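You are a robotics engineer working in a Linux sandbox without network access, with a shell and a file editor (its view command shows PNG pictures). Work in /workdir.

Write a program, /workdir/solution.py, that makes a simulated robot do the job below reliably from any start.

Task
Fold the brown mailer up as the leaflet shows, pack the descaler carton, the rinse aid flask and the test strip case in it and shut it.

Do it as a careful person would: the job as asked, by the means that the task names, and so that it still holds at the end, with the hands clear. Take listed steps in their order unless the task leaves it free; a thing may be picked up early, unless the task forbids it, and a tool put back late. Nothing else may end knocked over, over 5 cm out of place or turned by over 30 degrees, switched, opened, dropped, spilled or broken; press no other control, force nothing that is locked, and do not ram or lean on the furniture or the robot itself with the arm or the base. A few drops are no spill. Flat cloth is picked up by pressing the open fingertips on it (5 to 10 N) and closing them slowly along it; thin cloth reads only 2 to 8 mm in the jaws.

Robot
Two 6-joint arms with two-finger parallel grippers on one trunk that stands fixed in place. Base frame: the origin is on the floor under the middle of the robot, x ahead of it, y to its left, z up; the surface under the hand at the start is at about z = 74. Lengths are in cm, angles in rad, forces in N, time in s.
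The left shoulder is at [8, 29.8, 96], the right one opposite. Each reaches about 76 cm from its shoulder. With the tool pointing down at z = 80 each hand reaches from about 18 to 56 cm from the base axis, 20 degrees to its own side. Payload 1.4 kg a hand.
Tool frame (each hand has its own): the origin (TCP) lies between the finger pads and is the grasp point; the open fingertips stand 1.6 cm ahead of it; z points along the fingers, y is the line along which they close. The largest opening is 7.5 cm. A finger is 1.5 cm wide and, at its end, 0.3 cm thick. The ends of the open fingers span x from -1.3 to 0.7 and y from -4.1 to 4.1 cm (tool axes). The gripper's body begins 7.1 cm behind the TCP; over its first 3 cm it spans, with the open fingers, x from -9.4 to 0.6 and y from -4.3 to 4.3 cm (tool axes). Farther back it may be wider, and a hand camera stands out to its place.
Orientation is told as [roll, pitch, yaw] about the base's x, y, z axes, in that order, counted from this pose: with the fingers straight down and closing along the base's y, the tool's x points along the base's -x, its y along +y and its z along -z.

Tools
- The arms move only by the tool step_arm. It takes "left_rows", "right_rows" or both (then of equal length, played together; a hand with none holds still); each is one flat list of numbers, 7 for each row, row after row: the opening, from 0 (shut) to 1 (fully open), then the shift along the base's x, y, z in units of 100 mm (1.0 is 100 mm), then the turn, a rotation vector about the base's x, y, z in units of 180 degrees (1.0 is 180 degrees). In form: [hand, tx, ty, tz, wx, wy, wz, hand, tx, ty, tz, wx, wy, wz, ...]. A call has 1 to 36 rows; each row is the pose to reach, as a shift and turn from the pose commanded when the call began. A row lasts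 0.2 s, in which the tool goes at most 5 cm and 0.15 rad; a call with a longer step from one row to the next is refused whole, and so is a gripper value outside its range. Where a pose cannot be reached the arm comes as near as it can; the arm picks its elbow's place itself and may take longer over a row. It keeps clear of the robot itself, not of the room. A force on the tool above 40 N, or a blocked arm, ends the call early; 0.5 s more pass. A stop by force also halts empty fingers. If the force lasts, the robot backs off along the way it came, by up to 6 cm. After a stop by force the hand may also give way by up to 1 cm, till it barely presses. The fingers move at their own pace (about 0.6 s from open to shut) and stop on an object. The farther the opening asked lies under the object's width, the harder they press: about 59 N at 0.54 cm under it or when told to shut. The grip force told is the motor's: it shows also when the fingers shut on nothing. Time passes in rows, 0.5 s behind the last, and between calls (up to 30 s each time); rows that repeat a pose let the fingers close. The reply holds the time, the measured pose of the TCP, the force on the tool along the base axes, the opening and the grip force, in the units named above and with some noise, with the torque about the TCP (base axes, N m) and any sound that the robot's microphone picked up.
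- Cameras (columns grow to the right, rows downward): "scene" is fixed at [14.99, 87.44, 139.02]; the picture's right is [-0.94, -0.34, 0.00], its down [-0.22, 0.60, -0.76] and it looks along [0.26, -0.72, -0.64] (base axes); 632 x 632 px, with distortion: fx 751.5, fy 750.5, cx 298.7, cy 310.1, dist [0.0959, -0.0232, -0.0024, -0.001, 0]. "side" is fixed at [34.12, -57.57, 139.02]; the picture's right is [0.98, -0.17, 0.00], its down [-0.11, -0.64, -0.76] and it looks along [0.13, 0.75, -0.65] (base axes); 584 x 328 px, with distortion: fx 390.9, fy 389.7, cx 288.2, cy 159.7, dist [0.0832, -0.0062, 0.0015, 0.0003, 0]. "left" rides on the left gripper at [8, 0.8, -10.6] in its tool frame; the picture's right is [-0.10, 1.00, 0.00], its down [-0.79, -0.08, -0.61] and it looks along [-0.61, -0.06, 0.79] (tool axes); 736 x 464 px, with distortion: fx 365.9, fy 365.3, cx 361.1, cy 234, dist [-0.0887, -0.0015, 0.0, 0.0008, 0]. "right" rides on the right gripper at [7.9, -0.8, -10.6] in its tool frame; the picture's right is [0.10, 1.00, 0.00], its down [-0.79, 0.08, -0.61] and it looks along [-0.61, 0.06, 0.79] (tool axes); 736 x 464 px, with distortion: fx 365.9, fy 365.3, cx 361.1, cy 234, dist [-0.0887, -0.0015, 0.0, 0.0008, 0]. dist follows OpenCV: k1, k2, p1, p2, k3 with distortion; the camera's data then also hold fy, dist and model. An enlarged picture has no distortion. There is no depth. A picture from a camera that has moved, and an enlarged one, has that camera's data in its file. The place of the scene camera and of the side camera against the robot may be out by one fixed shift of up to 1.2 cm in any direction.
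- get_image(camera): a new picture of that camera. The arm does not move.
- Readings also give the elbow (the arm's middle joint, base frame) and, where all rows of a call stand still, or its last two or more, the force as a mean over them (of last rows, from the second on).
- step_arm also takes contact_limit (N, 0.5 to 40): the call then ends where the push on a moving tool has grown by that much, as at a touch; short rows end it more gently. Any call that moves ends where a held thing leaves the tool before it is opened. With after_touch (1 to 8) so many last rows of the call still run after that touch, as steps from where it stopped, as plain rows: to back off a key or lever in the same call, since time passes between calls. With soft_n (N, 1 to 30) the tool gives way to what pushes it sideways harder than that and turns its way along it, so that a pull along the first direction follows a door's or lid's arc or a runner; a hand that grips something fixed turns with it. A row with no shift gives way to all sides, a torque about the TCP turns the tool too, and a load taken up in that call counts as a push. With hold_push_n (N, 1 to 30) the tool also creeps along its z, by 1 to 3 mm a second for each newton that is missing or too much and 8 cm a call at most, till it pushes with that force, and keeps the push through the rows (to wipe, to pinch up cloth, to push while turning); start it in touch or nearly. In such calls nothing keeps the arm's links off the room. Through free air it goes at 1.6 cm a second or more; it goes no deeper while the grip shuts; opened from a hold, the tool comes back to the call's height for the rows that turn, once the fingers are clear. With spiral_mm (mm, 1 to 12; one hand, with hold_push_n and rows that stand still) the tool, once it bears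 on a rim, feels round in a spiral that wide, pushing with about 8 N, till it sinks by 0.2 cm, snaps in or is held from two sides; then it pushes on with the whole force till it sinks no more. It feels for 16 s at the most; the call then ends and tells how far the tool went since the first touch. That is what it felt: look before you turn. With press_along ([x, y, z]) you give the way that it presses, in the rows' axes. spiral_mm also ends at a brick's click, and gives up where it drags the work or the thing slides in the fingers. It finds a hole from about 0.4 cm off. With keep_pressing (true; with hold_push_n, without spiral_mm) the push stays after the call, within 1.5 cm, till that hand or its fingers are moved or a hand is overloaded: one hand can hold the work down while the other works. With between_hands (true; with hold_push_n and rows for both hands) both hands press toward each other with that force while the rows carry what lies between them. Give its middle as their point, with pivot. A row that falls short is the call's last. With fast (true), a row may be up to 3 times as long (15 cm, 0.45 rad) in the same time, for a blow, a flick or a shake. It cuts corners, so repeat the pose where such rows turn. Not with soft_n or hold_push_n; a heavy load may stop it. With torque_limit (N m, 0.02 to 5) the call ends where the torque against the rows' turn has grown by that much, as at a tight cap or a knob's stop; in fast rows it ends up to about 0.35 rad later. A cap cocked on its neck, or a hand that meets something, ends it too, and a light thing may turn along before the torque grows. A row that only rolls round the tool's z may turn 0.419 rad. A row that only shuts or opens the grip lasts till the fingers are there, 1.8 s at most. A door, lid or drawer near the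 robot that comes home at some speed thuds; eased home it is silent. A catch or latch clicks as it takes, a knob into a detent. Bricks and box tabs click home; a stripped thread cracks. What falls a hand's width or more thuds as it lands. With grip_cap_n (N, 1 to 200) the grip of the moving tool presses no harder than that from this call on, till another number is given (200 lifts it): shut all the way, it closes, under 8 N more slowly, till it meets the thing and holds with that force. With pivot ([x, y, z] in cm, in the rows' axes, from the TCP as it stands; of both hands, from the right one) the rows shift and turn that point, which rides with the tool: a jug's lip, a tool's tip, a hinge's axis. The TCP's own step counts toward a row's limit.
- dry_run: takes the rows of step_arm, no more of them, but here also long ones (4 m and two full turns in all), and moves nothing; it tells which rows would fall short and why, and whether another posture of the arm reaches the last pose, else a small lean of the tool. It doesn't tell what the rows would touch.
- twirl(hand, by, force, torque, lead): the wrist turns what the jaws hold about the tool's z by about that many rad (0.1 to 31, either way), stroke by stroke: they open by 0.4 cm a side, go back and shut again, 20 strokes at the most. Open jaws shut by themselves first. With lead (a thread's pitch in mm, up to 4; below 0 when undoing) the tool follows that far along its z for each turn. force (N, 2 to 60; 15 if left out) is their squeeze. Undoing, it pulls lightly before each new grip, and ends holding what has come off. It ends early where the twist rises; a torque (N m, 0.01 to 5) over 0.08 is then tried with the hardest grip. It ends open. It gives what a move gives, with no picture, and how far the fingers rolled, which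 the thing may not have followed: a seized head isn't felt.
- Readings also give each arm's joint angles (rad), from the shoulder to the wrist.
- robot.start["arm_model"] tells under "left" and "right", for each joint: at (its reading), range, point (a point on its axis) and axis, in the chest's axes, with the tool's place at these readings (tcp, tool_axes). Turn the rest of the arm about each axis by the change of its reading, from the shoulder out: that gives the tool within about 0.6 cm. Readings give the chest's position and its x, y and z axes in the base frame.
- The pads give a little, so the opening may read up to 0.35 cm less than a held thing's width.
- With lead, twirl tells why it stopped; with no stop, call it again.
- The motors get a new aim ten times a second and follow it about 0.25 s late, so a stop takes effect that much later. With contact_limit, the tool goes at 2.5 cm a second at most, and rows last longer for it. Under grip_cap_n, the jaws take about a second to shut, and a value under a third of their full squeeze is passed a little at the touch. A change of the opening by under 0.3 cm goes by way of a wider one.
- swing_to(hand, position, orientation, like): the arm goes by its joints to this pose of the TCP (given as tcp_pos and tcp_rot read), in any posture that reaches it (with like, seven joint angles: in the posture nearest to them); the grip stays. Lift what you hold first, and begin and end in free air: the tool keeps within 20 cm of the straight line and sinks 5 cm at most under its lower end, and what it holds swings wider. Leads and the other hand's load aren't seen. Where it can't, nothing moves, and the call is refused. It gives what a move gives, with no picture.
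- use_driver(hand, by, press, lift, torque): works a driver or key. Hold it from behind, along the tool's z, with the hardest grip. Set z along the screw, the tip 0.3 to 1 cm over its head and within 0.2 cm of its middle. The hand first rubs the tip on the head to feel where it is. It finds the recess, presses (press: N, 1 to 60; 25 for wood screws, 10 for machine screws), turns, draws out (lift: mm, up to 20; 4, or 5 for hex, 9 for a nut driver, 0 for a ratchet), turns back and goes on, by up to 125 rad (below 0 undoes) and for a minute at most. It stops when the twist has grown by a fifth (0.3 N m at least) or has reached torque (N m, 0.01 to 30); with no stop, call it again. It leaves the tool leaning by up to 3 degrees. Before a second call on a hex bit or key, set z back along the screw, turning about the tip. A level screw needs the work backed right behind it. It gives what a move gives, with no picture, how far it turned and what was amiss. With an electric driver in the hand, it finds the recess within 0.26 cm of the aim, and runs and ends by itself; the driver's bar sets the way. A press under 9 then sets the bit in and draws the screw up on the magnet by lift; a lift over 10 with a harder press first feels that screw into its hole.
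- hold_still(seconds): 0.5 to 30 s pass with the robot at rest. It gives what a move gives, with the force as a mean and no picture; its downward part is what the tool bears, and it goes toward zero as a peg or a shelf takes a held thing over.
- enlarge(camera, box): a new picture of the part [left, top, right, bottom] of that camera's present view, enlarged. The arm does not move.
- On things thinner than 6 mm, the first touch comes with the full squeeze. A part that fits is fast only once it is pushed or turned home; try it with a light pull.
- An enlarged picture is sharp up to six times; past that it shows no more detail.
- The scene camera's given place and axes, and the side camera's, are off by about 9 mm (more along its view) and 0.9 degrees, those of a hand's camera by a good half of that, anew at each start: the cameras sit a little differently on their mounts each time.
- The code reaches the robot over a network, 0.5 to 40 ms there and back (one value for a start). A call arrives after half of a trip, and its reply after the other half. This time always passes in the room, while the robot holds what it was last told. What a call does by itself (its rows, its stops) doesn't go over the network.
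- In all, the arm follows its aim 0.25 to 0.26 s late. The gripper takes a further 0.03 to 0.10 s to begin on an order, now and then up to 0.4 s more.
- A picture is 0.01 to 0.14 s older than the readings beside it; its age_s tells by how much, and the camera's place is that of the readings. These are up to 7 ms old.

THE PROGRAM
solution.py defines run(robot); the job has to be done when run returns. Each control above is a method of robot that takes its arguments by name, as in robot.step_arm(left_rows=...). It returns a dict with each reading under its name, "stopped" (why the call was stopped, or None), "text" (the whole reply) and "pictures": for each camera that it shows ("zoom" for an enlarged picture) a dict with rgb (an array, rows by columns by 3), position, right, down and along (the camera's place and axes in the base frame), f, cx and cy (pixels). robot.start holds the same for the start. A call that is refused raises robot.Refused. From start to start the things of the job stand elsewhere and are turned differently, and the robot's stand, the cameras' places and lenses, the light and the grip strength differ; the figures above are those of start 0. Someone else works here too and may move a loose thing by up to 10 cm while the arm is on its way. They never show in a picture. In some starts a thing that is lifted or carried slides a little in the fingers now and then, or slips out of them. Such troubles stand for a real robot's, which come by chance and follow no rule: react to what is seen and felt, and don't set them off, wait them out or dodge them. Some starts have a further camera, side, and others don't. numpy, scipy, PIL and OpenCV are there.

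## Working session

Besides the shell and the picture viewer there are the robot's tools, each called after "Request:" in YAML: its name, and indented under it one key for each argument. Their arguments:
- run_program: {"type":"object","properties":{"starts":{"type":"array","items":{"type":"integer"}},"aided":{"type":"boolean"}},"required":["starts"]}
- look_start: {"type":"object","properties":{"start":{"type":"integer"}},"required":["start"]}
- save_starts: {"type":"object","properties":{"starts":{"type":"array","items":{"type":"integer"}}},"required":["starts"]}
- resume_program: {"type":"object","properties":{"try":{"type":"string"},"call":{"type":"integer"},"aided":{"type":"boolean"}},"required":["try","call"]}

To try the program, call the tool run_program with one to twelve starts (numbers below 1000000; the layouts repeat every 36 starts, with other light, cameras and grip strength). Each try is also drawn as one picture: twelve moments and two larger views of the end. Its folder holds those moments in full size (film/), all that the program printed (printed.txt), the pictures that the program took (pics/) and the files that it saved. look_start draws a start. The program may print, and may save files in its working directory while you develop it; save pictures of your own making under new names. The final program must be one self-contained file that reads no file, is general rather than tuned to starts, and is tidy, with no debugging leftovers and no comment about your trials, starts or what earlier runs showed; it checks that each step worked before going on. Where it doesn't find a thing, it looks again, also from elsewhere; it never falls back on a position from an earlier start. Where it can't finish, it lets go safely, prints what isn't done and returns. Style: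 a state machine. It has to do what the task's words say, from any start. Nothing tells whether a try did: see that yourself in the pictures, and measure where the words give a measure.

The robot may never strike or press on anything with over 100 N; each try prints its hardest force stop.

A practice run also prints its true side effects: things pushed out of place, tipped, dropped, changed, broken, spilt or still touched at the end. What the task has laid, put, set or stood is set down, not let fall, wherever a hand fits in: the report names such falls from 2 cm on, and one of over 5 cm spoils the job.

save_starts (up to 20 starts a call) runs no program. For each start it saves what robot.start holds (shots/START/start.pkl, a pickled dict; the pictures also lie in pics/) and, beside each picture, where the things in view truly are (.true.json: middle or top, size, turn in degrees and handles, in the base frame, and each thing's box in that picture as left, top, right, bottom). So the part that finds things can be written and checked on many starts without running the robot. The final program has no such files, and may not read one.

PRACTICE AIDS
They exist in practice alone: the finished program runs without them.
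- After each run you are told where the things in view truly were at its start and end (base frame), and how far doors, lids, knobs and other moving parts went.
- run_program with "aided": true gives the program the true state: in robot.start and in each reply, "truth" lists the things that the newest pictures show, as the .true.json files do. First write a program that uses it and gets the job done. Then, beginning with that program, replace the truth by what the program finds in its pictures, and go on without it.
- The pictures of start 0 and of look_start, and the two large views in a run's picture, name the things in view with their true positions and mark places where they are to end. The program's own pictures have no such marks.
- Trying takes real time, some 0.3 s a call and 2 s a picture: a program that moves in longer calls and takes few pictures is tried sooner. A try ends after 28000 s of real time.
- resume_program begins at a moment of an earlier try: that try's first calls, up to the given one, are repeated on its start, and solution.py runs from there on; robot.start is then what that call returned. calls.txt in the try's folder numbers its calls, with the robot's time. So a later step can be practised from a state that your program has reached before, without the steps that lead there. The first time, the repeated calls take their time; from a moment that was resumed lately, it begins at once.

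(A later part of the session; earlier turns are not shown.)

```bash
cd /workdir; ls runs | tail -12; cat dev/hooks.py; grep -n "STATE\|==\|Setback\|: " runs/075_start6/printed.txt | head -50
```

```text
074_start0
074_start1
074_start2
074_start3
074_start4
074_start8
075_start10
075_start13
075_start14
075_start3
075_start5
075_start6


# ================================================================ dev harness
import base64, io, pickle, sys, zlib, traceback, time
np.set_printoptions(precision=2, suppress=True, linewidth=200)
OLD = {n: 'brown mailer ' + {'front': 'front wall', 'back': 'back wall', 'tuck': 'tuck flap'}.get(n, n).replace(' wing', ' lid wing').replace(
    'outer', 'outer wall').replace(' top', ' wall top').replace('inner', 'inner wall') for n in NAMES[1:]}
SHORT = {n: ''.join(w[0] for w in n.split()) if ' ' in n else {'front': 'F', 'back': 'B', 'lid': 'L', 'tuck': 'K'}[n] for n in NAMES[1:]}
OPT = dict(override=False, extra=True, stop=None, until=None)


class Tap:
    def __init__(s, robot):
        s._r, s.n, s.start, s.Refused, s.truth, s.fresh, s.t = robot, 0, robot.start, robot.Refused, {}, set(), 0
        s.pics = 0
        s.take(robot.start)

    def take(s, r):
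        s.t = r.get('t', s.t)
        s.fresh = set()
        for thing in r.get('truth') or ():
            s.truth[thing['name']] = dict(thing, at=s.n); s.fresh.add(thing['name'])
        return r

    def __getattr__(s, k):
        f = getattr(s._r, k)
        def call(**kw):
            s.n += 1
            s.pics += k in ('get_image', 'enlarge')
            return s.take(f(**kw))
        return call


class Freezer(pickle.Pickler):
    def persistent_id(self, o):
        return o.__name__ if isinstance(o, type) and globals().get(o.__name__) is o and o.__name__ in ('Pose', 'Frame', 'Mailer', 'Arm', 'Calibration', 'Table') else None


class Thawer(pickle.Unpickler):
    def persistent_load(self, name):
        return globals()[name]


def freeze(o):
    b = io.BytesIO(); Freezer(b).dump(o); return zlib.compress(b.getvalue())


def thaw(b):
    return Thawer(io.BytesIO(zlib.decompress(b))).load()


def shape_text(angles, only=None):
    return ' '.join('%s%.0f' % (SHORT[n], a) for n, a in angles.items() if abs(a) > 2.4 and (only is None or n in only))


def mailer_text(m):
    return '(%.1f %.1f %.0f) ' % (*m.frame.origin[:2], m.frame.yaw) + shape_text({n: m[n] for n in NAMES[1:]})


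class Halt(Exception):
    pass


class Dev(Job):
    def __init__(self, robot):
        super().__init__(Tap(robot))
        self.shift_xy, self.shown = np.zeros(3), {}
        self.file = open(OPT.get('log', 'log.txt'), 'w')

    def log(self, *a, loud=False):
        print('%4d t%4.0f' % (self.robot.n, self.robot.t), *a, file=self.file, flush=True)
        if loud:
            print('%d t%.0f' % (self.robot.n, self.robot.t), *a)

    def true_mailer(self):
        T = self.robot.truth
        if 'brown mailer' not in T:
            return None
        m = T['brown mailer']
        return Mailer(Frame(*(vec(*m['centre'][:2]) + self.shift_xy[:2]), m['yaw']), [0] + [T.get(OLD[n], {}).get('now', 0) for n in NAMES[1:]])

    def changes(self):
        T, out = self.robot.truth, []
        for n in NAMES[1:]:
            if OLD[n] in self.robot.fresh and abs(T[OLD[n]]['now'] - self.shown.get(n, 0)) > 1.5:
                self.shown[n] = T[OLD[n]]['now']; out.append('%s%.0f' % (SHORT[n], self.shown[n]))
        for n in ('brown mailer', *ITEMS):
            if n in self.robot.fresh:
                now = vec(*T[n]['centre'], T[n]['yaw'] / 7, T[n].get('tilt', 0) / 7)
                if norm(now - self.shown.get(n, 0)) > 0.25:
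                    self.shown[n] = now; out.append('%s%s y%.0f t%.0f' % (n.split()[-1], T[n]['centre'], T[n]['yaw'], T[n].get('tilt', 0)))
        return ' '.join(out)

    def caller(self):
        names = [(f.name, f.lineno) for f in traceback.extract_stack()[:-2]]
        names = [x for x in names[[x[0] for x in names].index('step') + 2:] if x[0] not in ('play', 'do', 'look')] if any(x[0] == 'step' for x in names) else names[-2:]
        return '>'.join(x[0] for x in names[-2:]) + (':%d' % (names[0][1] % 1000) if names else '')

    def hand_text(self, h):
        a = self.mailer.frame.axes.T if self.mailer else np.eye(3)
        return '%s e%s F%s w%.2f' % (h[0], np.round(a @ self.error(h), 1), np.round(a @ self.reading[h + '_force']), self.width(h))

    def call(self, control, **arguments):
        super().call(control, **arguments)
        for l in self.reading['text'].split('\n'):
            if any(w in l for w in ('stopped', 'heard', 'out of reach', 'sound')):
                self.log('   **', l.replace('; the commanded pose is now the measured one', ''))

    def play(self, paths, **manner):
        if OPT.get('calls') and self.robot.n > OPT['calls']:
            raise Halt('calls')
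        try:
            super().play(paths, **manner)
        finally:
            self.log('  ', self.caller(), *[self.hand_text(h) for h in paths], '|', self.changes())

    def do(self, hand, path, **manner):
        if OPT.get('fine') and len(path) > 2 and any(f.name in OPT['fine'] for f in traceback.extract_stack()):
            hold = manner.pop('hold', 0)
            for i, pose in enumerate(path):
                super().do(hand, [pose], **manner, hold=hold * (i == len(path) - 1))
        else:
            super().do(hand, path, **manner)

    def settle(self, hand, *a):
        super().settle(hand, *a); self.log('   settle', self.hand_text(hand), '|', self.changes())

    def wait(self, seconds):
        super().wait(seconds); self.log('   wait', seconds, '|', self.changes())

    def view(self, camera):
        view = super().view(camera); view.call, view.camera = self.robot.pics - 1, camera
        return view

    def record(self, kind, **data):
        data.update(kind=kind, calibration=self.calibration, truth=self.robot.truth, shift=self.shift_xy, n=self.robot.n, where=self.caller(),
                    reading={k: v for k, v in self.reading.items() if k not in ('pictures', 'truth')})
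        open('%s_%04d.pkl' % (kind, self.robot.n), 'wb').write(freeze(data))

    def look(self, cameras, reach=1.0, doubted=()):
        guess, shapes, first = self.mailer, self.shapes, self.robot.pics
        extra = [c for c in ('scene', *HANDS) if c not in cameras] if OPT['extra'] and self.robot.truth else []
        for c in extra:
            self.robot.get_image(camera=c)
        t0 = time.process_time()
        failed = not super().look(cameras, reach, doubted)
        self.record('look', cameras=list(cameras), calls=dict(zip([*extra, *cameras], range(first, first + 9))), guess=guess, shapes=shapes, reach=reach, result=self.mailer, first=first)
        true = self.true_mailer()
        self.log('  look', self.caller(), 'FAILED' if failed else '', mailer_text(self.mailer), 'cpu %.1f' % (time.process_time() - t0))
        if true is not None:
            off = {n: self.mailer[n] - true[n] for n in NAMES[1:]}
            d = true.frame.local(self.mailer.frame.origin)
            bad = failed or not true.frame.near(self.mailer.frame, 1.2, 4) or max(abs(v) for n, v in off.items() if not n.endswith(('top', 'inner'))) > 9 or any(
                abs(off[h + ' top'] + off[h + ' inner']) > (5 if true[h + ' inner'] < 20 else 15) for h in HANDS)
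            self.log('       off (%.2f %.2f %.1f)' % (d[0], d[1], wrap(self.mailer.frame.yaw - true.frame.yaw)), shape_text(off), 'BAD' * bad, 'OVERRIDE' * (bad and OPT['override']), '|', self.changes())
            if bad and OPT['override']:
                near = true.frame.near(self.mailer.frame, 1.2, 4) and not failed
                self.mailer, self.shapes, failed = true.moved(self.mailer.frame) if near else true, [], False
        return not failed

    def note_items(self, views, names=ITEMS):
        before = dict(self.items)
        super().note_items(views, names)
        for k, f in self.items.items():
            if f is not before.get(k):
                self.log('  item', k, '%.1f %.1f %.0f' % (*f.origin[:2], f.yaw), 'true', self.robot.truth.get(k, {}).get('centre'))

    def survey(self):
        super().survey()
        true = self.true_mailer()
        c = self.calibration
        self.log('  offsets', *[c.offsets[h] / DEG for h in HANDS], 'mounts', *[c.mounts[h] for h in HANDS])
        self.log('  mailer', mailer_text(self.mailer), 'items', {k[:4]: '%.1f %.1f %.0f' % (*f.origin[:2], f.yaw) for k, f in self.items.items()}, 'flat', self.table.flat_place.origin)
        if true is not None:
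            self.shift_xy = self.shift_xy + self.mailer.frame.origin - true.frame.origin
            self.log('  shift', self.shift_xy, 'yaw %.1f' % wrap(self.mailer.frame.yaw - true.frame.yaw), 'true items', {k[:4]: (self.robot.truth[k]['centre'], self.robot.truth[k]['yaw']) for k in ITEMS if k in self.robot.truth})

    def checkpoint(self, name, state):
        data = {k: v for k, v in self.__dict__.items() if k not in ('robot', 'file', 'reading', 'views')}
        open('cp_%04d_%s.pkl' % (self.robot.n, name.replace(' ', '_')), 'wb').write(freeze(dict(data=data, state=state, n=self.robot.n, t=self.robot.t, truth=self.robot.truth)))

    def step(self, state):
        if state[0] not in ('inspect', 'recover'):
            if state[0] == OPT['stop'] or OPT['until'] and self.robot.t > OPT['until']:
                self.checkpoint(' '.join(state), state)
                raise Halt(state)
            self.story.append('%s@%.0f' % (state[0][:5] + ''.join('.' + ''.join(w[0] for w in s.split()) for s in state[1:]), self.robot.t))
        self.checkpoint(' '.join(state), state)
        self.log('STATE', *state)
        after = super().step(state)
        if after == ('recover',):
            self.log('SETBACK'); self.story.append('!')
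        return after


def run(robot):
    job, state = Dev(robot), ('survey',)
    job.story = []
    if STATE:
        saved = thaw(base64.b64decode(STATE))
        job.__dict__.update({k: v for k, v in saved['data'].items() if k != 'needed_room'})
        job.flat_room = saved['data'].get('needed_room', job.flat_room)
        job.robot.n, state, job.story = saved['n'], OPT.get('state', saved['state']), []
        job.robot.truth = {**saved['truth'], **job.robot.truth}
        job.visits[state] -= 1
        if 'left_joint angles' not in job.reading:
            job.wait(0.5)
    try:
        job.work(state)
    except Halt as e:
        print('halted', e)
    except Exception:
        traceback.print_exc(file=sys.stdout); traceback.print_exc(file=job.file)
    print(*job.story, 'end t%.0f' % job.robot.t)
    job.log('END', *job.story)
1:survey: an arm fell short
2:survey: an arm fell short
3:survey: an arm fell short
4:twist_ears left: an arm was stopped
5:shift test strip case: the test strip case is not in the jaws
6:shift test strip case: the test strip case is not in the jaws
7:inspect: the mailer is not seen clearly
8:inspect: the mailer is not seen clearly
9:inspect: the mailer is not seen clearly
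10:inspect: the mailer is not seen clearly
11:inspect: the mailer is not seen clearly
12:inspect: the mailer is not seen clearly
13:inspect: the mailer is not seen clearly
14:inspect: the mailer is not seen clearly
15:inspect: the mailer is not seen clearly
16:inspect: the mailer is not seen clearly
17:inspect: the mailer is not seen clearly
18:inspect: the mailer is not seen clearly
19:inspect: the mailer is not seen clearly
20:inspect: the mailer is not seen clearly
21:inspect: the mailer is not seen clearly
22:inspect: the mailer is not seen clearly
23:inspect: the mailer is not seen clearly
24:inspect: the mailer is not seen clearly
25:inspect: the mailer is not seen clearly
26:inspect: the mailer is not seen clearly
27:Not done: the step "recover" keeps failing. Not packed: test strip case, descaler carton, rinse aid flask. The mailer is not shut.
```

```bash
cd /workdir; grep -n "\*\*\|STATE\|SETBACK\|mailer (\|offsets\|shift \[" runs/075_start6/log.txt | cut -c1-260 | head -70
```

```text
1:   0 t   0 STATE survey
16:  32 t  53    ** left hand out of reach, approached as far as the arm can: row 17 (row 17: the arm would meet the other arm; short by 0.5 cm and 0.017 rad)
18:  33 t  54 SETBACK
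19:  33 t  54 STATE recover
20:  33 t  54 STATE survey
35:  65 t 108    ** left hand out of reach, approached as far as the arm can: row 17 (row 17: the arm would meet the other arm; short by 0.5 cm and 0.017 rad)
37:  66 t 109 SETBACK
38:  66 t 109 STATE recover
39:  66 t 109 STATE survey
54:  98 t 163    ** left hand out of reach, approached as far as the arm can: row 17 (row 17: the arm would meet the other arm; short by 0.5 cm and 0.017 rad)
56:  99 t 163 SETBACK
57:  99 t 163 STATE recover
58:  99 t 163 STATE survey
78: 132 t 221   offsets [-0.78  0.57 -0.61  1.64  1.06 -2.02] [ 0.17 -0.05  0.37 -1.1  -0.81  1.06] mounts [ 0.13 -0.1  -0.59  0.13 -0.39 -0.25] [ 0.15 -0.41  0.31  0.05 -0.11  0.03]
79: 132 t 221   mailer (32.8 21.4 -131)  items {'test': '52.0 -10.8 -180', 'desc': '34.2 -7.7 5', 'rins': '32.8 49.4 -10'} flat [31.5  0.  74. ]
80: 132 t 221   shift [-0.18  0.76  0.  ] yaw 1.0 true items {'test': ([51.6, -11.7, 74.8], -180.0), 'desc': ([33.8, -8.5, 74.9], 7.0), 'rins': ([34.0, 48.2, 75.0], -6.0)}
81: 132 t 221 STATE inspect
84: 134 t 221 STATE shift test strip case
96: 146 t 242 STATE inspect
100: 149 t 247 STATE shift descaler carton
113: 166 t 274 STATE inspect
117: 169 t 276 STATE pry front
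127: 179 t 297 STATE inspect
131: 182 t 302 STATE pry front
141: 193 t 324 STATE inspect
145: 196 t 330 STATE fold front
176: 226 t 385 STATE inspect
181: 230 t 396 STATE carry
192: 245 t 418 STATE inspect
198: 249 t 422 STATE pry right wing
208: 258 t 440 STATE inspect
212: 261 t 443 STATE fold right wing
244: 294 t 489 STATE inspect
249: 298 t 495 STATE pry left wing
259: 309 t 515 STATE inspect
263: 312 t 518 STATE fold left wing
294: 342 t 562 STATE inspect
299: 346 t 569 STATE crank
317: 364 t 611 STATE inspect
322: 368 t 618 STATE carry
333: 380 t 634 STATE inspect
337: 383 t 636 STATE twist_ears right
365: 409 t 702 STATE inspect
370: 413 t 710 STATE twist_ears left
376: 420 t 722    ** stopped in row 4 (right hand): the force on the tool passed its limit at 40 N (the readings are from after the stop)
378: 422 t 724 SETBACK
379: 422 t 724 STATE recover
381: 423 t 727 STATE inspect
385: 426 t 732 STATE twist_ears left
413: 453 t 800 STATE inspect
418: 457 t 809 STATE pry right inner
428: 466 t 826 STATE inspect
432: 469 t 829 STATE roll right
452: 489 t 868    ** heard: click, click
457: 492 t 876 STATE inspect
462: 496 t 883 STATE pry left inner
472: 505 t 900 STATE inspect
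476: 508 t 903 STATE roll left
496: 531 t 945    ** heard: click, click
501: 534 t 953 STATE inspect
506: 538 t 960 STATE pack test strip case
507: 538 t 960 STATE shift test strip case
513: 548 t 973 SETBACK
514: 548 t 973 STATE recover
516: 549 t 975 STATE inspect
521: 552 t 979 STATE carry
532: 564 t 995 STATE inspect
536: 567 t 998 STATE pack test strip case
537: 567 t 998 STATE shift test strip case
544: 578 t1012 SETBACK
```

```bash
cd /workdir; cat src/b_kin.py; cat src/d_cal.py | head -60
```

```text
# ---------------------------------------------------------------- kinematics

LOWER = vec(-2.58, -1.53, 0.04, -1.535, 0.04, -2.058)
UPPER = vec(3.01, 2.05, 3.05, 1.535, 3.10, 2.058)
UPPER_ARM, FOREARM, WRIST = 26.4, np.hypot(24.5, 6.0), 7.4
ELBOW_SET = np.arctan2(6.0, 24.5)
WRIST_TO_TCP = vec(4.4, 0, 16.63)
STIFFNESS = vec(80, 80, 80, 10, 10, 10)
LARGEST_GIVE = 0.195
FULL_WIDTH = 7.5


def arm_base(hand):
    return vec(6, -30 * SIGN[hand], 96)


def wrist_axes(swing, pitch, tilt):
    return turn(Z, swing / DEG) @ turn(Y, pitch / DEG) @ turn(X, tilt / DEG) @ DOWN


def joints_for(hand, pose):
    """The six joint angles that give the pose, or None if it is too far away."""
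    k = SIGN[hand]
    wrist = pose.place - pose.axes @ WRIST_TO_TCP - arm_base(hand)
    swing = np.arctan2(wrist[1], wrist[0])
    ahead, fingers = vec(np.cos(swing), np.sin(swing), 0), pose.axes[:, 2]
    tilt = np.arcsin(max(-1.0, min(1.0, ahead[0] * fingers[1] - ahead[1] * fingers[0])))
    pitch = np.arctan2(-(fingers @ ahead), -fingers[2])
    out = np.hypot(wrist[0], wrist[1]) - 2 + WRIST * np.sin(pitch)
    up = wrist[2] + WRIST * np.cos(pitch)
    span = np.hypot(out, up)
    spread = (span ** 2 + UPPER_ARM ** 2 - FOREARM ** 2) / (2 * span * UPPER_ARM)
    if abs(spread) > 1:
        return None
    shoulder = np.arctan2(out, up) - np.arccos(spread)
    forearm = np.arctan2(out - UPPER_ARM * np.sin(shoulder), up - UPPER_ARM * np.cos(shoulder))
    elbow = (forearm + ELBOW_SET - shoulder) % (2 * np.pi)
    roll = wrist_axes(swing, pitch, tilt).T @ pose.axes[:, 0]
    return vec(k * swing, shoulder, elbow, pitch + np.pi - shoulder - elbow,
               np.pi / 2 - k * tilt, k * np.arctan2(roll[1], roll[0]))


def arm_points(hand, q):
    """Shoulder, elbow, end of the forearm and wrist, and a function for directions in the arm's plane."""
    ahead = vec(np.cos(q[0]), SIGN[hand] * np.sin(q[0]), 0)

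    def direction(angle):
        return ahead * np.sin(angle) + Z * np.cos(angle)

    shoulder = arm_base(hand) + 2 * ahead
    elbow = shoulder + UPPER_ARM * direction(q[1])
    fore = elbow + FOREARM * direction(q[1] + q[2] - ELBOW_SET)
    return shoulder, elbow, fore, fore + WRIST * direction(q[1] + q[2] + q[3]), direction


def pose_at(hand, q, width=0.0):
    k = SIGN[hand]
    axes = wrist_axes(k * q[0], q[1] + q[2] + q[3] - np.pi, k * (np.pi / 2 - q[4])) @ turn(Z, k * q[5] / DEG)
    return Pose(arm_points(hand, q)[3] + axes @ WRIST_TO_TCP, axes, width)


def joint_torques(hand, q, pose):
    """The joint torques that exert the pose's force and torque."""
    k = SIGN[hand]
    shoulder, elbow, fore, wrist, direction = arm_points(hand, q)
    across = cross(Z, direction(np.pi / 2))
    tilt_axis = -k * direction(q[1] + q[2] + q[3] - np.pi / 2)
    joints = ((arm_base(hand), k * Z), (shoulder, across), (elbow, across), (fore, across),
              (wrist, tilt_axis), (wrist, k * pose.axes[:, 2]))
    return vec(*(axis @ (cross((pose.place - point) / 100, pose.force) + pose.torque) for point, axis in joints))


def joint_room(q):
    """How far the joints are from their limits, and the arm from being stretched out."""
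    if q is None:
        return -9.0
    return min((q - LOWER).min(), (UPPER - q).min(), (q[2] - ELBOW_SET - 0.3) / 2)


FINGER_BALLS = np.array([(-0.2, 0.2, 0.7, 0.9), (-1.2, 0.3, -1.7, 1.8), (-1.4, 0.9, -4.6, 2.2),
                         (-5, 0.7, -5, 1.8), (-8, 0.3, -6, 1.5)])
BODY_BALLS = np.array([(x, y, -8, 2.0) for x in (-1, -7.8) for y in (-2.8, 0, 2.8)]
                      + [(-4.4, y, -8.8, 2.2) for y in (-3.4, 3.4)]
                      + [(-4.4, 0, z, 3.3) for z in (-11.5, -15.5, -19)]
                      + [(1, 0, -13, 1), (4.5, 0, -12.5, 1), (8.5, 0, -11.3, 1.9)])
FINGERS = 2 * len(FINGER_BALLS)
SHOULDERS = np.array([(7, y, 95, 6.5) for y in (-30, 30)])


def balls(hand, pose, q=None):
    """Rows (x, y, z, radius) of balls that fill the fingers, the hand and the arm."""
    q = joints_for(hand, pose) if q is None else q
    finger = FINGER_BALLS + (0, pose.width / 2, 0, 0)
    tool = np.vstack([finger, finger * (1, -1, 1, 1), BODY_BALLS])
    tool[:, :3] = pose.place + tool[:, :3] @ pose.axes.T
    shoulder, elbow, fore, wrist, direction = arm_points(hand, q)
    knee = elbow + 6 * direction(q[1] + q[2] - np.pi / 2)
    arm = [(*(wrist + 4.5 * direction(q[1] + q[2] + q[3] - np.pi / 2)), 3.8), (*fore, 4.6)]
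    arm += [(*(knee + (fore - knee) * part), 4.0) for part in (0.82, 0.65, 0.45, 0.25, 0.05)]
    arm += [(*(shoulder + (elbow - shoulder) * part), 4.6) for part in (1.0, 0.75, 0.5)]
    return np.vstack([tool, arm])


def gap(these, those):
    return (cdist(these[:, :3], those[:, :3]) - these[:, None, 3] - those[None, :, 3]).min()


def platform_room(body):
    """The clearance of a hand and its forearm from the robot's stand, and of the hand from the shoulders and the trunk."""
    low, hand = body[:-3], body[:FINGERS + len(BODY_BALLS)]
    return min((np.hypot(np.maximum(low[:, 0] - 15, 0), np.maximum(low[:, 2] - 89, 0)) - low[:, 3]).min(),
               gap(hand, SHOULDERS), (hand[:, 0] - hand[:, 3]).min() - 2)


def table_room(body):
    return (body[FINGERS:, 2] - body[FINGERS:, 3]).min() - TABLE


def ease(hand, path):
    """How easily the hand follows the path (it can if above 0), and the balls that it sweeps."""
    worst, swept = 1.0, []
    for pose in path:
        q = joints_for(hand, pose)
        worst = min(worst, (joint_room(q) - 0.03) / 0.25)
        if worst < 0:
            return worst - 1, None
        swept.append(balls(hand, pose, q))
        worst = min(worst, (min(platform_room(swept[-1]), table_room(swept[-1])) - 0.8) / 3)
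        if norm(pose.force) > 5:
            give = joint_torques(hand, q, pose) / STIFFNESS
            ordered = np.clip(q + give, LOWER, UPPER)
            order = balls(hand, pose_at(hand, ordered, pose.width), ordered)
            worst = min(worst, (platform_room(order) - 0.5) / 2)
            if norm(pose.force) > 13:
                worst = min(worst, (LARGEST_GIVE - np.abs(give).max()) / 0.04)
    return worst, np.vstack(swept)


def joint_path(hand, start, goal):
    """The poses on the way from one pose to another when all joints move evenly."""
    first, last = joints_for(hand, start), joints_for(hand, goal)
    count = int(max(np.abs(last - first).max() / 0.11, norm(goal.place - start.place) / 3.5)) + 1
    return [pose_at(hand, first + (last - first) * (i + 1) / count, goal.width) for i in range(count)]


# --------------------------------------------------------------- calibration

# The outline of a finger as its hand's camera sees it, from the pad's edge over the tip to its back.
FINGER_OUTLINE = np.array([(-3.26, 0.03, -2.05), (-1.67, 0, 0.2), (-0.4, -0.01, 1.55), (0.59, 0, 1.6),
                           (0.66, 0.24, 1.59), (0.73, 0.69, -1.2), (0.74, 1.55, -3.29)])
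OFFSET_SPREAD = vec(0.6, 0.6, 0.6, 2.0, 2.0, 2.0)
MOUNT_SPREAD = vec(0.4, 0.4, 0.4, 0.6, 0.6, 0.6)
CAMERA_SPREAD = vec(0.08, 0.08, 0.08, 0.25, 0.25, 0.25)


def mounted(hand, change):
    place, axes = nominal_mount(hand)
    return place + change[:3], turn(change[3:]) @ axes


def finger_samples():
    """Points on the outlines of both open fingers and the direction of the outline there."""
    points, tangents = [], []
    for k in (1, -1):
        outline = (FINGER_OUTLINE + (0, FULL_WIDTH / 2, 0)) * (1, k, 1)
        for a, b in zip(outline, outline[1:]):
            for part in (np.arange(8) + 0.5) / 8:
                points.append(a + (b - a) * part)
                tangents.append(k * (b - a))
    return np.array(points), np.array(tangents)


def fit_fingers(hand, views):
    """How the camera sits, judged by where the dark open fingers stand in its pictures; and how surely."""
    view = views[0]
    kept = view.place, view.axes
    light = np.mean([each.light for each in views], axis=0)
    points, tangents = finger_samples()

    def outline(change, reach):
        view.place, view.axes = mounted(hand, change)
        normals = np.cross(tangents, points - view.place) @ view.axes[:, :2]
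        normals /= np.linalg.norm(normals, axis=1)[:, None]
        pixels = view.pixels(points)
        line = lookup(light, pixels[:, None] + normals[:, None] * np.arange(-reach - 1, reach + 2)[None, :, None])
        return pixels, normals, line[:, 2:] - line[:, :-2]

    def rates(change, normals):
        per_cm = view.pixel_rates(points, normals)
        return -np.c_[per_cm, np.cross(points - view.place, per_cm) * DEG]

    _, normals, rise = outline(np.zeros(6), 60)
    rise = cv2.blur(cv2.dilate(np.clip(rise, -0.1, 0.2), np.ones((1, 3))), (5, 1))
    sideways = np.arange(-1.5, 1.51, 0.1)
    shifts = np.array(list(product(sideways, sideways, np.arange(-1.2, 1.21, 0.2)))) @ view.axes.T
    moves = np.clip(np.rint(shifts @ rates(np.zeros(6), normals)[:, :3].T).astype(int) + 60, 0, 120)
    change = np.r_[shifts[rise[np.arange(len(points)), moves].sum(1).argmax()], 0, 0, 0]
    for reach in (8, 5, 4, 3, 3):
        _, normals, rise = outline(change, reach)
        offsets, heights = peaks(rise, reach)
        step, information = robust_step(rates(change, normals), offsets, 0.5 * (heights > 0.05), reach * 0.7,
                                        MOUNT_SPREAD ** -2, change)
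        change = change + step
    view.place, view.axes = kept
    return change, information
```

```bash
cd /workdir; sed -n 1,18p runs/075_start6/log.txt | cut -c1-150; dev/lg 075_start6 134 166; dev/lg 075_start6 413 423;  dev/lg 075_start6 536 585
```

```text
   0 t   0 STATE survey
   6 t   6    survey>park:640 r e[ 0.2 -0.2 -0.2] F[0. 2. 2.] w7.50 | mailer[33.0, 20.6, 74.1] y-132 t0 case[51.6, -11.7, 74.8] y-180 t0 carton[33.8, 
   7 t  10    sight_blank>reach:640 l e[ 0.   0.1 -0.1] F[-2.  1.  2.] w7.52 | 
   9 t  12    sight_blank>reach:640 l e[-0.3 -0.1  0.3] F[ 1. -5. -1.] w7.52 | 
  11 t  15    sight_blank>reach:640 l e[ 0.   0.2 -0.1] F[-2.  0.  1.] w7.52 | 
  13 t  18    sight_blank>reach:640 l e[ 0.  -0.3  0.3] F[ 2. -3. -2.] w7.52 | 
  15 t  20    sight_blank>reach:640 l e[0.2 0.2 0.4] F[-1.  3.  1.] w7.52 | 
  17 t  23    sight_blank>reach:640 l e[-0.  -0.1 -0.2] F[-1. -3. -1.] w7.52 | 
  19 t  31    survey>park:640 l e[-0.1  0.  -0.1] F[-3.  0.  1.] w7.52 | 
  20 t  36    sight_blank>reach:640 r e[-0.2  0.2  0.2] F[ 2. -2. -2.] w7.50 | 
  22 t  38    sight_blank>reach:640 r e[0.1 0.1 0.1] F[ 3. -0. -1.] w7.50 | 
  24 t  40    sight_blank>reach:640 r e[-0.2  0.1 -0.1] F[ 5. -0. -2.] w7.50 | 
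  26 t  42    sight_blank>reach:640 r e[-0.1 -0.2 -0.2] F[-2.  0.  2.] w7.50 | 
  28 t  45    sight_blank>reach:640 r e[-0.1 -0.2  0.1] F[ 3. -0. -1.] w7.50 | 
  30 t  48    sight_blank>reach:640 r e[ 0.   0.1 -0.1] F[ 5.  2. -3.] w7.50 | 
  32 t  53    ** left hand out of reach, approached as far as the arm can: row 17 (row 17: the arm would meet the other arm; short by 0.5 cm and 0.017
  33 t  54    park_both>park:640 l e[0.  0.  0.1] F[ 1.  0. -0.] w7.52 | 
  33 t  54 SETBACK
134 t 221 look inspect:56 (33.0 21.4 -131) cpu 1.3
134 t 221 off (-0.15 0.17 0.7)
134 t 221 STATE shift test strip case
137 t 230 pick>over_item:360 r e[0.2 -0.1 0 ] F[4 -2 1] w7.50
139 t 232 pick>over_item:360 r e[0 0.1 0 ] F[-1 0 1] w7.50
140 t 234 shift>pick:360 r e[0 0.1 0.2] F[0 -1 2] w4.32
141 t 235 shift>pick:360 r e[0.1 0.1 0.6] F[0 0 -2] w4.28 | case[51.6, -11.6, 77.5] y-180 t0
143 t 238 shift:364 r e[0.2 0.2 -0.3] F[0 0 1] w4.28 | case[52.1, -3.1, 75.8] y178 t1
144 t 239 shift>set_down:367 r e[0.1 0.2 -0.2] F[-1 0 2] w4.28 | case[52.0, -3.1, 75.3] y178 t0
145 t 240 shift>set_down:367 r e[0.1 0.2 -0.5] F[2 -1 4] w4.28
146 t 242 shift>set_down:367 r e[-0.1 0.2 1 ] F[1 0 -2] w5.19 | case[52.1, -3.2, 75.1] y179 t3
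146 t 242 STATE inspect
149 t 247 look inspect:56 (33.1 21.4 -131) cpu 0.1
149 t 247 off (-0.17 0.18 0.9)
149 t 247 STATE shift descaler carton
152 t 252 pick>over_item:360 l e[0.1 -0.6 -0.5] F[0 -1 1] w7.52
154 t 254 pick>over_item:360 l e[0.1 -0.2 -0.2] F[1 0 2] w7.52
159 t 261 shift>pick:360 l e[0 -0.1 -0.1] F[0 -3 0] w4.94
160 t 262 shift>pick:360 l e[-0.1 0.1 0.7] F[0 0 -1] w4.94 | carton[33.6, -8.2, 77.2] y7 t1
162 t 269 shift:364 l e[-0.2 0.2 0.2] F[-1 0 0] w4.94 | carton[54.6, 27.8, 75.5] y-62 t1
163 t 269 shift>set_down:367 l e[-0.2 0.3 0.3] F[3 -3 2] w4.94 | carton[54.4, 27.8, 74.9] y-62 t1
164 t 270 shift>set_down:367 l e[-0.2 0.3 -0.1] F[2 -4 3] w4.94
165 t 271 shift>set_down:367 l e[-0.3 0.4 -0.4] F[2 -2 4] w4.94
166 t 274 shift>set_down:367 l e[0.2 -0.3 0.6] F[0 -1 -1] w5.87
166 t 274 STATE inspect
413 t 710 look inspect:56 (39.5 0.1 -90) F83 B76 L-83 lbe-8 lw103 rfe86 rbe87 rw96 cpu 0.4
413 t 710 off (0.31 0.48 0.7) lw3 rfe-4
413 t 710 STATE twist_ears left
415 t 716 look begin>approach:251 (39.1 0.5 -90) F83 B76 L-83 lbe-8 lw103 rfe86 rbe87 rw96 cpu 0.1
415 t 716 off (-0.05 0.05 0.8) lw3 rfe-4
416 t 718 begin>descend:251 r e[-0.2 0.2 0.2] F[0 -1 1] w7.44
420 t 722 ** stopped in row 4 (right hand): the force on the tool passed its limit at 40 N (the readings are from after the stop)
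422 t 724 twist_ears>hold:251 r e[0 0 0] F[1 -1 2] w7.43
422 t 724 SETBACK
422 t 724 STATE recover
423 t 727 recover>back_off:38 r e[0.1 -0.1 0.1] F[-1 0 -2] w7.44
423 t 727 STATE inspect
538 t 960 look inspect:56 (39.8 0.4 -90) F86 B88 L-80 lfe87 lbe91 lw102 lo89 lt80 li97 rfe85 rbe85 rw96 ro89 rt76 ri96 cpu 0.6
538 t 960 off (0.11 0.55 1.3) lfe-3 rfe-4 rbe-4 rt-6
538 t 960 STATE pack test strip case
538 t 960 STATE shift test strip case
541 t 965 pick>over_item:360 r e[-0.1 -0.4 -0.6] F[2 -7 1] w7.51 | mailer[38.8, 0.3, 75.9] y-92 t20
543 t 967 pick>over_item:360 r e[0.4 -1.2 -2 ] F[0 1 3] w7.51
548 t 973 shift>pick:360 r e[0.3 -1.1 -1.4] F[0 2 4] w3.43
548 t 973 SETBACK
548 t 973 STATE recover
549 t 975 recover>set_down:36 r e[-0.2 0.1 1.5] F[0 -1 -3] w4.34 | mailer[36.6, 1.1, 74.1] y-95 t0 case[62.0, -6.7, 74.8] y-137 t0
549 t 975 STATE inspect
552 t 979 look inspect:56 (37.0 1.7 -94) F86 B88 L-83 lfe87 lbe90 lw101 lo89 lt80 li97 rfe85 rbe85 rw97 ro89 rt76 ri96 cpu 0.6
552 t 979 off (0.15 0.56 0.9) lfe-3 rfe-4 rbe-4 rt-7
552 t 979 item test strip case 62.8 -5.3 -138 true [62.0, -6.7, 74.8]
552 t 979 STATE carry
555 t 983 look begin>approach:225 (36.8 1.5 -94) F86 B88 L-84 lfe86 lbe90 lw101 lo88 lt80 li97 rfe85 rbe85 rw97 ro88 rt76 ri96 cpu 0.1
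555 t 983 off (0.34 0.43 0.9) lfe-3 lt-3 rfe-4 rbe-4 rt-7
556 t 985 begin>descend:225 l e[0.6 0.1 0.1] F[1 0 2] w3.00
560 t 989 carry>shut_on:226 l e[-0.1 0 0 ] F[0 1 3] w0.87
561 t 991 carry:228 l e[0.2 0.3 0 ] F[-2 -2 2] w0.87 | mailer[38.9, -0.2, 74.2] y-91 t0
564 t 995 carry>let_go:232 l e[0.1 -0.1 0.2] F[-1 0 -0] w3.00
564 t 995 STATE inspect
567 t 998 look inspect:56 (39.6 0.1 -90) F86 B88 L-83 lfe86 lbe90 lw101 lo89 lt80 li97 rfe85 rbe85 rw97 ro88 rt75 ri96 cpu 0.2
567 t 998 off (0.09 0.46 0.8) lfe-3 rfe-4 rbe-4 rt-7
567 t 998 STATE pack test strip case
567 t 998 STATE shift test strip case
570 t1003 pick>over_item:360 r e[0 -0.2 -0.5] F[2 -5 2] w7.50 | L-82 K3 rw106 mailer[38.1, -0.5, 76.4] y-80 t24
572 t1005 pick>over_item:360 r e[0.4 -0.3 0.1] F[0 0 1] w7.50 | K2 rw101 mailer[36.9, -0.5, 76.8] y-76 t29 case[60.2, -4.4, 76.2] y-140 t93
577 t1011 shift>pick:360 r e[-0.1 0.1 0.2] F[-1 2 -1] w3.93 | case[61.4, -5.5, 76.2] y-130 t86
578 t1012 shift>pick:360 r e[-0.2 0.2 0.5] F[0 -1 0] w1.62 | case[62.4, -6.0, 76.5] y-137 t91
578 t1012 SETBACK
578 t1012 STATE recover
579 t1012 recover>set_down:36 r e[-0.1 0.4 0.2] F[1 2 0] w1.58 | case[62.2, -6.1, 76.4] y-137 t90
580 t1013 recover>set_down:36 r e[-0.1 0.4 0.1] F[1 1 2] w1.58
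581 t1014 recover>set_down:36 r e[0 0.2 -0.2] F[0 0 4] w1.58 | case[62.5, -5.9, 76.2] y-137 t91
582 t1015 recover>set_down:36 r e[0 0.2 -0.6] F[0 -1 4] w1.58
583 t1017 recover>set_down:36 r e[-0.1 0.1 0.7] F[0 -1 -1] w2.48 | case[62.7, -6.1, 76.2] y-137 t86
583 t1017 STATE inspect
```

```bash
cd /workdir; cat runs/075_start14/printed.txt | cut -c1-400; grep -n "\*\*\|STATE [^i]\|SETBACK\|mailer (\|shift \[" runs/075_start14/log.txt | cut -c1-220 | head -40
```

```text
crank: an arm was stopped
twist_ears right: the right hand has missed the card
twist_ears right: the right hand has missed the card
twist_ears right: the right hand has missed the card
twist_ears right: the right hand has missed the card
Not done: the step "crank" keeps failing. Not packed: test strip case, descaler carton, rinse aid flask. The mailer is not shut.
surve@0 shift.tsc@55 shift.raf@85 pry.rw@107 fold.rw@132 carry@183 pry.f@209 fold.f@239 carry@295 pry.lw@317 fold.lw@340 crank@391 ! crank@422 carry@472 twist.r@488 ! crank@525 carry@576 twist.r@591 ! crank@628 carry@678 twist.r@696 ! crank@732 carry@783 twist.r@798 ! end t835
1:   0 t   0 STATE survey
22:  33 t  55   mailer (53.5 -10.4 53)  items {'test': '70.6 -21.6 5', 'desc': '37.4 -40.4 -180', 'rins': '55.1 27.4 -30'} flat [38.5  0.  74. ]
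23:  33 t  55   shift [-1.31 -1.8   0.  ] yaw -2.6 true items {'test': ([72.6, -19.0, 74.8], 13.0), 'desc': ([40.0, -39.2, 74.9], -177.0), 'rins': ([54.9, 28.8, 75.0], -37.0)}
27:  35 t  55 STATE shift test strip case
44:  54 t  85 STATE shift rinse aid flask
61:  71 t 107 STATE pry right wing
75:  82 t 132 STATE fold right wing
112: 119 t 183 STATE carry
128: 137 t 209 STATE pry front
144: 153 t 239 STATE fold front
179: 185 t 295 STATE carry
194: 203 t 317 STATE pry left wing
208: 217 t 340 STATE fold left wing
245: 253 t 391 STATE crank
258: 263 t 409    ** stopped in row 18 (right hand): the force on the tool passed its limit at 40 N (the readings are from after the stop)
260: 265 t 410 SETBACK
261: 265 t 410 STATE recover
269: 271 t 422 STATE crank
292: 294 t 472 STATE carry
307: 307 t 488 STATE twist_ears right
320: 321 t 510 SETBACK
321: 321 t 510 STATE recover
329: 327 t 525 STATE crank
352: 352 t 576 STATE carry
367: 364 t 591 STATE twist_ears right
380: 377 t 613 SETBACK
381: 377 t 613 STATE recover
389: 383 t 628 STATE crank
412: 407 t 678 STATE carry
427: 422 t 696 STATE twist_ears right
440: 435 t 716 SETBACK
441: 435 t 716 STATE recover
449: 441 t 732 STATE crank
472: 466 t 783 STATE carry
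487: 478 t 798 STATE twist_ears right
500: 492 t 819 SETBACK
501: 492 t 819 STATE recover
```

```bash
cd /workdir; sed -n 20,23p runs/075_start14/log.txt | cut -c1-200; dev/lg 075_start14 250 330
```

```text
  33 t  55   item rinse aid flask 55.1 27.4 -30 true [54.9, 28.8, 75.0]
  33 t  55   offsets [ 1.99 -0.21 -0.   -0.91 -0.35 -2.45] [-3.61  0.12  0.77  5.54 -1.66  0.51] mounts [-0.2  -0.42 -0.07 -0.11 -0.06 -0.45] [-0.41  0.5   0.38 -0.31 -0.37 -0.14]
  33 t  55   mailer (53.5 -10.4 53)  items {'test': '70.6 -21.6 5', 'desc': '37.4 -40.4 -180', 'rins': '55.1 27.4 -30'} flat [38.5  0.  74. ]
  33 t  55   shift [-1.31 -1.8   0.  ] yaw -2.6 true items {'test': ([72.6, -19.0, 74.8], 13.0), 'desc': ([40.0, -39.2, 74.9], -177.0), 'rins': ([54.9, 28.8, 75.0], -37.0)}
253 t 391 look inspect:56 (38.9 0.7 -89) F82 lfe-3 lw104 rfe-4 rw103 cpu 0.4
253 t 391 off (-0.78 0.68 -2.8)
253 t 391 STATE crank
255 t 393 look begin>approach:237 (38.9 0.4 -89) F83 lfe-3 lw103 rfe-4 rw103 cpu 0.1
255 t 393 off (-0.44 0.62 -3.0)
256 t 395 begin>descend:237 l e[0 0 -0] F[0 0 2] w0.58
257 t 398 crank>hold:237 l e[0.8 0.4 0.7] F[-2 -4 29] w0.58
259 t 401 look begin>approach:238 (39.0 0.9 -89) F83 lfe-3 lw102 rfe-4 rw102 cpu 0.1
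259 t 401 off (-0.91 0.73 -3.3)
260 t 403 begin>descend:238 r e[-0.2 -0.2 -0.3] F[3 -5 0] w4.50
262 t 405 crank>shut_on:239 r e[0 0 0.1] F[-1 1 3] w0.20 | rw95
263 t 409 ** stopped in row 18 (right hand): the force on the tool passed its limit at 40 N (the readings are from after the stop)
265 t 410 crank:242 r e[-0.1 -0.1 -0.1] F[-1 -1 5] w0.22 | B134 L-138 rw97 mailer[39.1, 1.4, 74.1] y-88 t0
265 t 410 SETBACK
265 t 410 STATE recover
266 t 413 recover>back_off:38 r e[0.2 -0.3 0.2] F[1 0 -2] w2.21 | B63 L-82
267 t 416 recover>back_off:38 l e[0.1 -0.3 0.2] F[0 0 -1] w2.55 | F77 mailer[38.9, 1.3, 74.1] y-87 t0
267 t 416 STATE inspect
271 t 422 look inspect:56 (38.1 0.3 -90) F76 B62 L-81 lbe3 lw103 rfe-3 rw98 cpu 1.7
271 t 422 off (-0.75 0.58 -3.1) lbe4
271 t 422 STATE crank
273 t 426 look begin>approach:237 (38.1 0.1 -90) F78 B62 L-81 lbe3 lw103 rfe-4 rw98 cpu 0.1
273 t 426 off (-0.61 0.58 -3.4) lbe5
274 t 428 begin>descend:237 l e[-0.1 0.2 0.1] F[0 1 2] w0.55
277 t 432 crank>hold:237 l e[0.8 0.6 0.7] F[-2 -5 31] w0.55
279 t 436 look begin>approach:238 (38.1 0.3 -91) F78 B62 L-81 lbe3 lw103 rfe-4 rw97 cpu 0.1
279 t 436 off (-0.74 0.54 -3.7) lbe5
280 t 438 begin>descend:238 r e[0.3 -0.9 -0.9] F[3 -5 2] w4.52 | B58 L-80 K4
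285 t 443 crank>shut_on:239 r e[0.1 -0.9 -0.1] F[0 3 5] w0.22 | rw95
286 t 448 crank:242 r e[-3.1 1 2.6] F[-1 10 0] w0.45 | B132 L-140 K1 rw97 mailer[35.6, -0.1, 74.1] y-106 t0
287 t 458 wait 10
288 t 460 crank:244 r e[-1.9 0 2.5] F[5 -1 -7] w0.24 | B102 L-111 lo2 mailer[37.5, 0.5, 74.6] y-96 t2
289 t 462 crank>let_go:245 r e[-0.2 0 0.5] F[0 0 -3] w3.72 | B68 L-91 lo0 mailer[37.6, 0.7, 74.1] y-96 t0
290 t 466 crank>let_go:246 l e[-0.5 0 0.2] F[0 0 -1] w0.57
290 t 466 STATE inspect
294 t 472 look inspect:56 (36.9 -0.3 -98) F77 B67 L-89 lfe-4 lbe4 lw103 rfe-4 rw97 cpu 0.3
294 t 472 off (-0.84 0.50 -2.4) lbe5
294 t 472 STATE carry
297 t 476 look begin>approach:225 (37.1 -0.5 -98) F77 B67 L-89 lfe-4 lbe4 lw103 rfe-4 rw97 cpu 0.1
297 t 476 off (-0.68 0.74 -2.4) lbe5
298 t 477 begin>descend:225 l e[0.1 -0.2 0 ] F[0 -1 2] w4.00
301 t 480 carry>shut_on:226 l e[0 0.1 0 ] F[0 1 -1] w0.25 | mailer[37.8, 0.7, 74.2] y-95 t0
302 t 482 carry:228 l e[0.2 0 -0.1] F[-1 -2 0] w0.25 | L-85 mailer[40.1, 1.2, 74.3] y-88 t1
304 t 485 carry>let_go:232 l e[0 0.1 0.7] F[-1 0 -2] w3.02 | B66 mailer[40.1, 1.2, 74.1] y-87 t0
304 t 485 STATE inspect
307 t 488 look inspect:56 (39.5 0.1 -90) F75 B67 L-86 lfe-3 lbe4 lw103 rfe-4 rw97 cpu 0.1
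307 t 488 off (-0.69 0.71 -3.1) lbe5
307 t 488 STATE twist_ears right
309 t 493 look begin>approach:251 (39.3 -0.2 -90) F76 B66 L-86 lfe-3 lbe4 lw103 rfe-4 rw97 cpu 0.1
309 t 493 off (-0.40 0.53 -2.8) lbe4
310 t 495 begin>descend:251 l e[0.2 0.1 -0.1] F[0 0 1] w7.48
313 t 499 twist_ears>hold:251 l e[0.3 1 0.5] F[-3 -4 28] w7.47
315 t 502 look begin>approach:256 (39.3 0.2 -90) F76 B66 L-84 lfe-4 lbe4 lw103 rfe-3 rw96 cpu 0.1
315 t 502 off (-0.79 0.61 -2.8) lbe4
316 t 504 begin>descend:256 r e[-0.3 1.4 0.3] F[0 0 2] w3.33 | rbe-8
321 t 510 twist_ears>shut_on:257 r e[0 -0.3 0.6] F[-1 4 0] w0.00 | rbe-2
321 t 510 SETBACK
321 t 510 STATE recover
322 t 513 recover>back_off:38 r e[0 0.1 0.9] F[0 -1 -1] w2.01 | B53
323 t 518 recover>back_off:38 l e[-0.1 -0.1 0.6] F[0 0 -2] w7.46
323 t 518 STATE inspect
327 t 525 look inspect:56 (39.5 -0.1 -90) F75 B57 L-76 lfe-3 lbe4 lw103 rfe-4 rw97 cpu 1.7
327 t 525 off (-0.50 0.72 -3.0) B4 L9 lbe5 BAD
327 t 525 STATE crank
329 t 530 look begin>approach:237 (39.4 0.0 -90) F77 B56 L-75 lfe-3 lbe4 lw103 rfe-4 rw99 cpu 0.1
329 t 530 off (-0.61 0.66 -3.2) B3 L-2 lbe5
330 t 531 begin>descend:237 l e[0.1 0.3 0.4] F[0 0 2] w0.63
```

```bash
cd /workdir; sed -n 60,200p src/d_cal.py; cat sim/run; grep -h "offsets\|shift \[" runs/07[0-5]*/log.txt | sed 's/true items.*//; s/mounts.*//' | paste - - | sed 's/  */ /g' | cut -c1-170
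```

```text
    return change, information


def root(information, floor):
    """Weights for residuals with this information, plus noise of the given size in each."""
    covariance = np.linalg.inv(information + 1e-3 * np.eye(len(floor))) + np.diag(floor ** 2)
    return np.linalg.cholesky(np.linalg.inv(covariance)).T


class Calibration:
    """Each joint's zero error and each hand camera's true seat."""

    def __init__(self):
        self.offsets = {hand: np.zeros(6) for hand in HANDS}
        self.mounts = {hand: np.zeros(6) for hand in HANDS}
        self.sightings = []
        self.fingers = {}

    def camera(self, hand, read_joints):
        pose = pose_at(hand, read_joints + self.offsets[hand])
        place, axes = mounted(hand, self.mounts[hand])
        return pose.place + pose.axes @ place, pose.axes @ axes

    def add(self, hand, read_joints, fit):
        """Keeps where the camera stood against the blank, as the fit found it."""
        frame, view = fit.mailer().frame, fit.views[0]
        weights = root(fit.information[Fit.CAMERAS:, Fit.CAMERAS:], CAMERA_SPREAD)
        pivot = view.place + 14 * view.axes[:, 2]
        self.sightings.append((hand, read_joints, frame.local(pivot), frame.axes.T @ view.axes, weights))

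    def solve(self, frame):
        """Finds the errors that agree best with all sightings; returns the blank's frame."""
        spread = np.r_[5, 5, 10, np.tile(np.r_[OFFSET_SPREAD, MOUNT_SPREAD], 2)]

        def apply(unknowns):
            for hand, part in zip(HANDS, unknowns[3:].reshape(2, 12)):
                self.offsets[hand], self.mounts[hand] = part[:6] * DEG, part[6:]
            return Frame(*(frame.origin[:2] + unknowns[:2]), frame.yaw + unknowns[2])

        def misfit(unknowns):
            blank, parts = apply(unknowns), [unknowns / spread]
            for hand, joints, pivot, axes, weights in self.sightings:
                place, seen = self.camera(hand, joints)
                error = weights @ np.r_[place + 14 * seen[:, 2] - blank.points(pivot), turn_of(seen @ (blank.axes @ axes).T)]
                parts.append(error / (1 + error @ error / 30) ** 0.4)
            for hand, (mount, information) in self.fingers.items():
                parts.append(root(information, vec(0.03, 0.03, 0.03, 0.1, 0.1, 0.1)) @ (self.mounts[hand] - mount))
            return np.concatenate(parts)

        return apply(least_squares(misfit, np.zeros(len(spread)), max_nfev=15).x)


#!/bin/bash
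cd /workdir; PYTHONPATH=/workdir/sim:/workdir/dev:$PYTHONPATH OMP_NUM_THREADS=1 OPENBLAS_NUM_THREADS=1 exec python3 "$@"
 33 t 57 offsets [ 0.49 -0.27 0.57 0.01 0.45 4.37] [-1.17 0.41 0.11 2.99 1.37 -1.22] 	 33 t 57 shift [-0.57 -0.48 0. ] yaw -1.2 
 33 t 56 offsets [-0.66 -0.43 0.6 1.41 -0.25 -4.78] [ 0.44 0.63 -0.87 0.84 1.36 2.53] 	 33 t 56 shift [-0.22 0.47 0. ] yaw 1.4 
 33 t 57 offsets [-0.89 0.07 0.17 1.17 0.56 -0.55] [ 1.73 -0.14 -0.54 -1.45 3. -1.5 ] 	 33 t 57 shift [0.01 0.4 0. ] yaw 1.3 
 68 t 118 offsets [-0.04 -0.37 0.02 -0.44 1.61 3.2 ] [-0.59 0.58 -0.45 -0.87 -1.86 -2.33] 	 68 t 118 shift [0.4 0.28 0. ] yaw 0.2 
 33 t 58 offsets [ 0.5 -0.22 0.52 -0. 0.44 4.39] [-1.23 0.43 0.13 3. 1.36 -1.2 ] 	 33 t 58 shift [-0.56 -0.5 0. ] yaw -1.3 
 39 t 66 offsets [-2.98 0.18 -0.3 1.36 -1.66 -2.36] [ 0.76 -0.41 -0.22 -3.59 -2.03 3.62] 	 39 t 66 shift [0.05 1.33 0. ] yaw 2.4 
 33 t 56 offsets [-0.51 -0.47 0.68 1.4 -0.16 -4.62] [ 0.52 0.56 -0.84 0.91 1.34 2.5 ] 	 33 t 56 shift [-0.27 0.47 0. ] yaw 1.4 
 33 t 55 offsets [-0.55 -0.3 0.01 -1.27 -1.15 -2.4 ] [-0.68 0.22 -0.64 -0.3 -0.45 1.23] 	 33 t 55 shift [0.67 0.04 0. ] yaw -0.4 
 33 t 57 offsets [ 0.31 -0.35 0.51 -0.39 1.2 -1.42] [-1.46 0.74 -0.94 1.85 -2.77 -2.52] 	 33 t 57 shift [-0.03 0.01 0. ] yaw -1.1 
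 33 t 58 offsets [-1.48 -0.13 0.12 1.73 2.28 0.4 ] [ 0.84 -0.24 -0.12 -2.38 -1.39 0.58] 	 33 t 58 shift [0.11 1.07 0. ] yaw 2.1 
 33 t 58 offsets [-2.09 0.31 0.2 2.15 -0.05 -3.71] [ 1.55 -0.08 -0.01 -2.07 -0.13 0.16] 	 33 t 58 shift [-0.02 1.04 0. ] yaw 1.7 
 33 t 55 offsets [ 1.99 -0.21 -0. -0.91 -0.35 -2.45] [-3.61 0.12 0.77 5.54 -1.66 0.51] 	 33 t 55 shift [-1.31 -1.8 0. ] yaw -2.6 
 33 t 56 offsets [-0.6 -0.47 0.65 1.39 -0.28 -4.76] [ 0.5 0.57 -0.84 0.86 1.35 2.54] 	 33 t 56 shift [-0.25 0.46 0. ] yaw 1.4 
 33 t 53 offsets [ 1.22 -0.42 0.48 -2.02 0.06 -1.47] [-1.63 0.55 -0.61 1.84 -0.4 -0.98] 	 33 t 53 shift [-0.14 -0.75 0. ] yaw -1.4 
 132 t 221 offsets [-0.78 0.57 -0.61 1.64 1.06 -2.02] [ 0.17 -0.05 0.37 -1.1 -0.81 1.06] 	 132 t 221 shift [-0.18 0.76 0. ] yaw 1.0 
```

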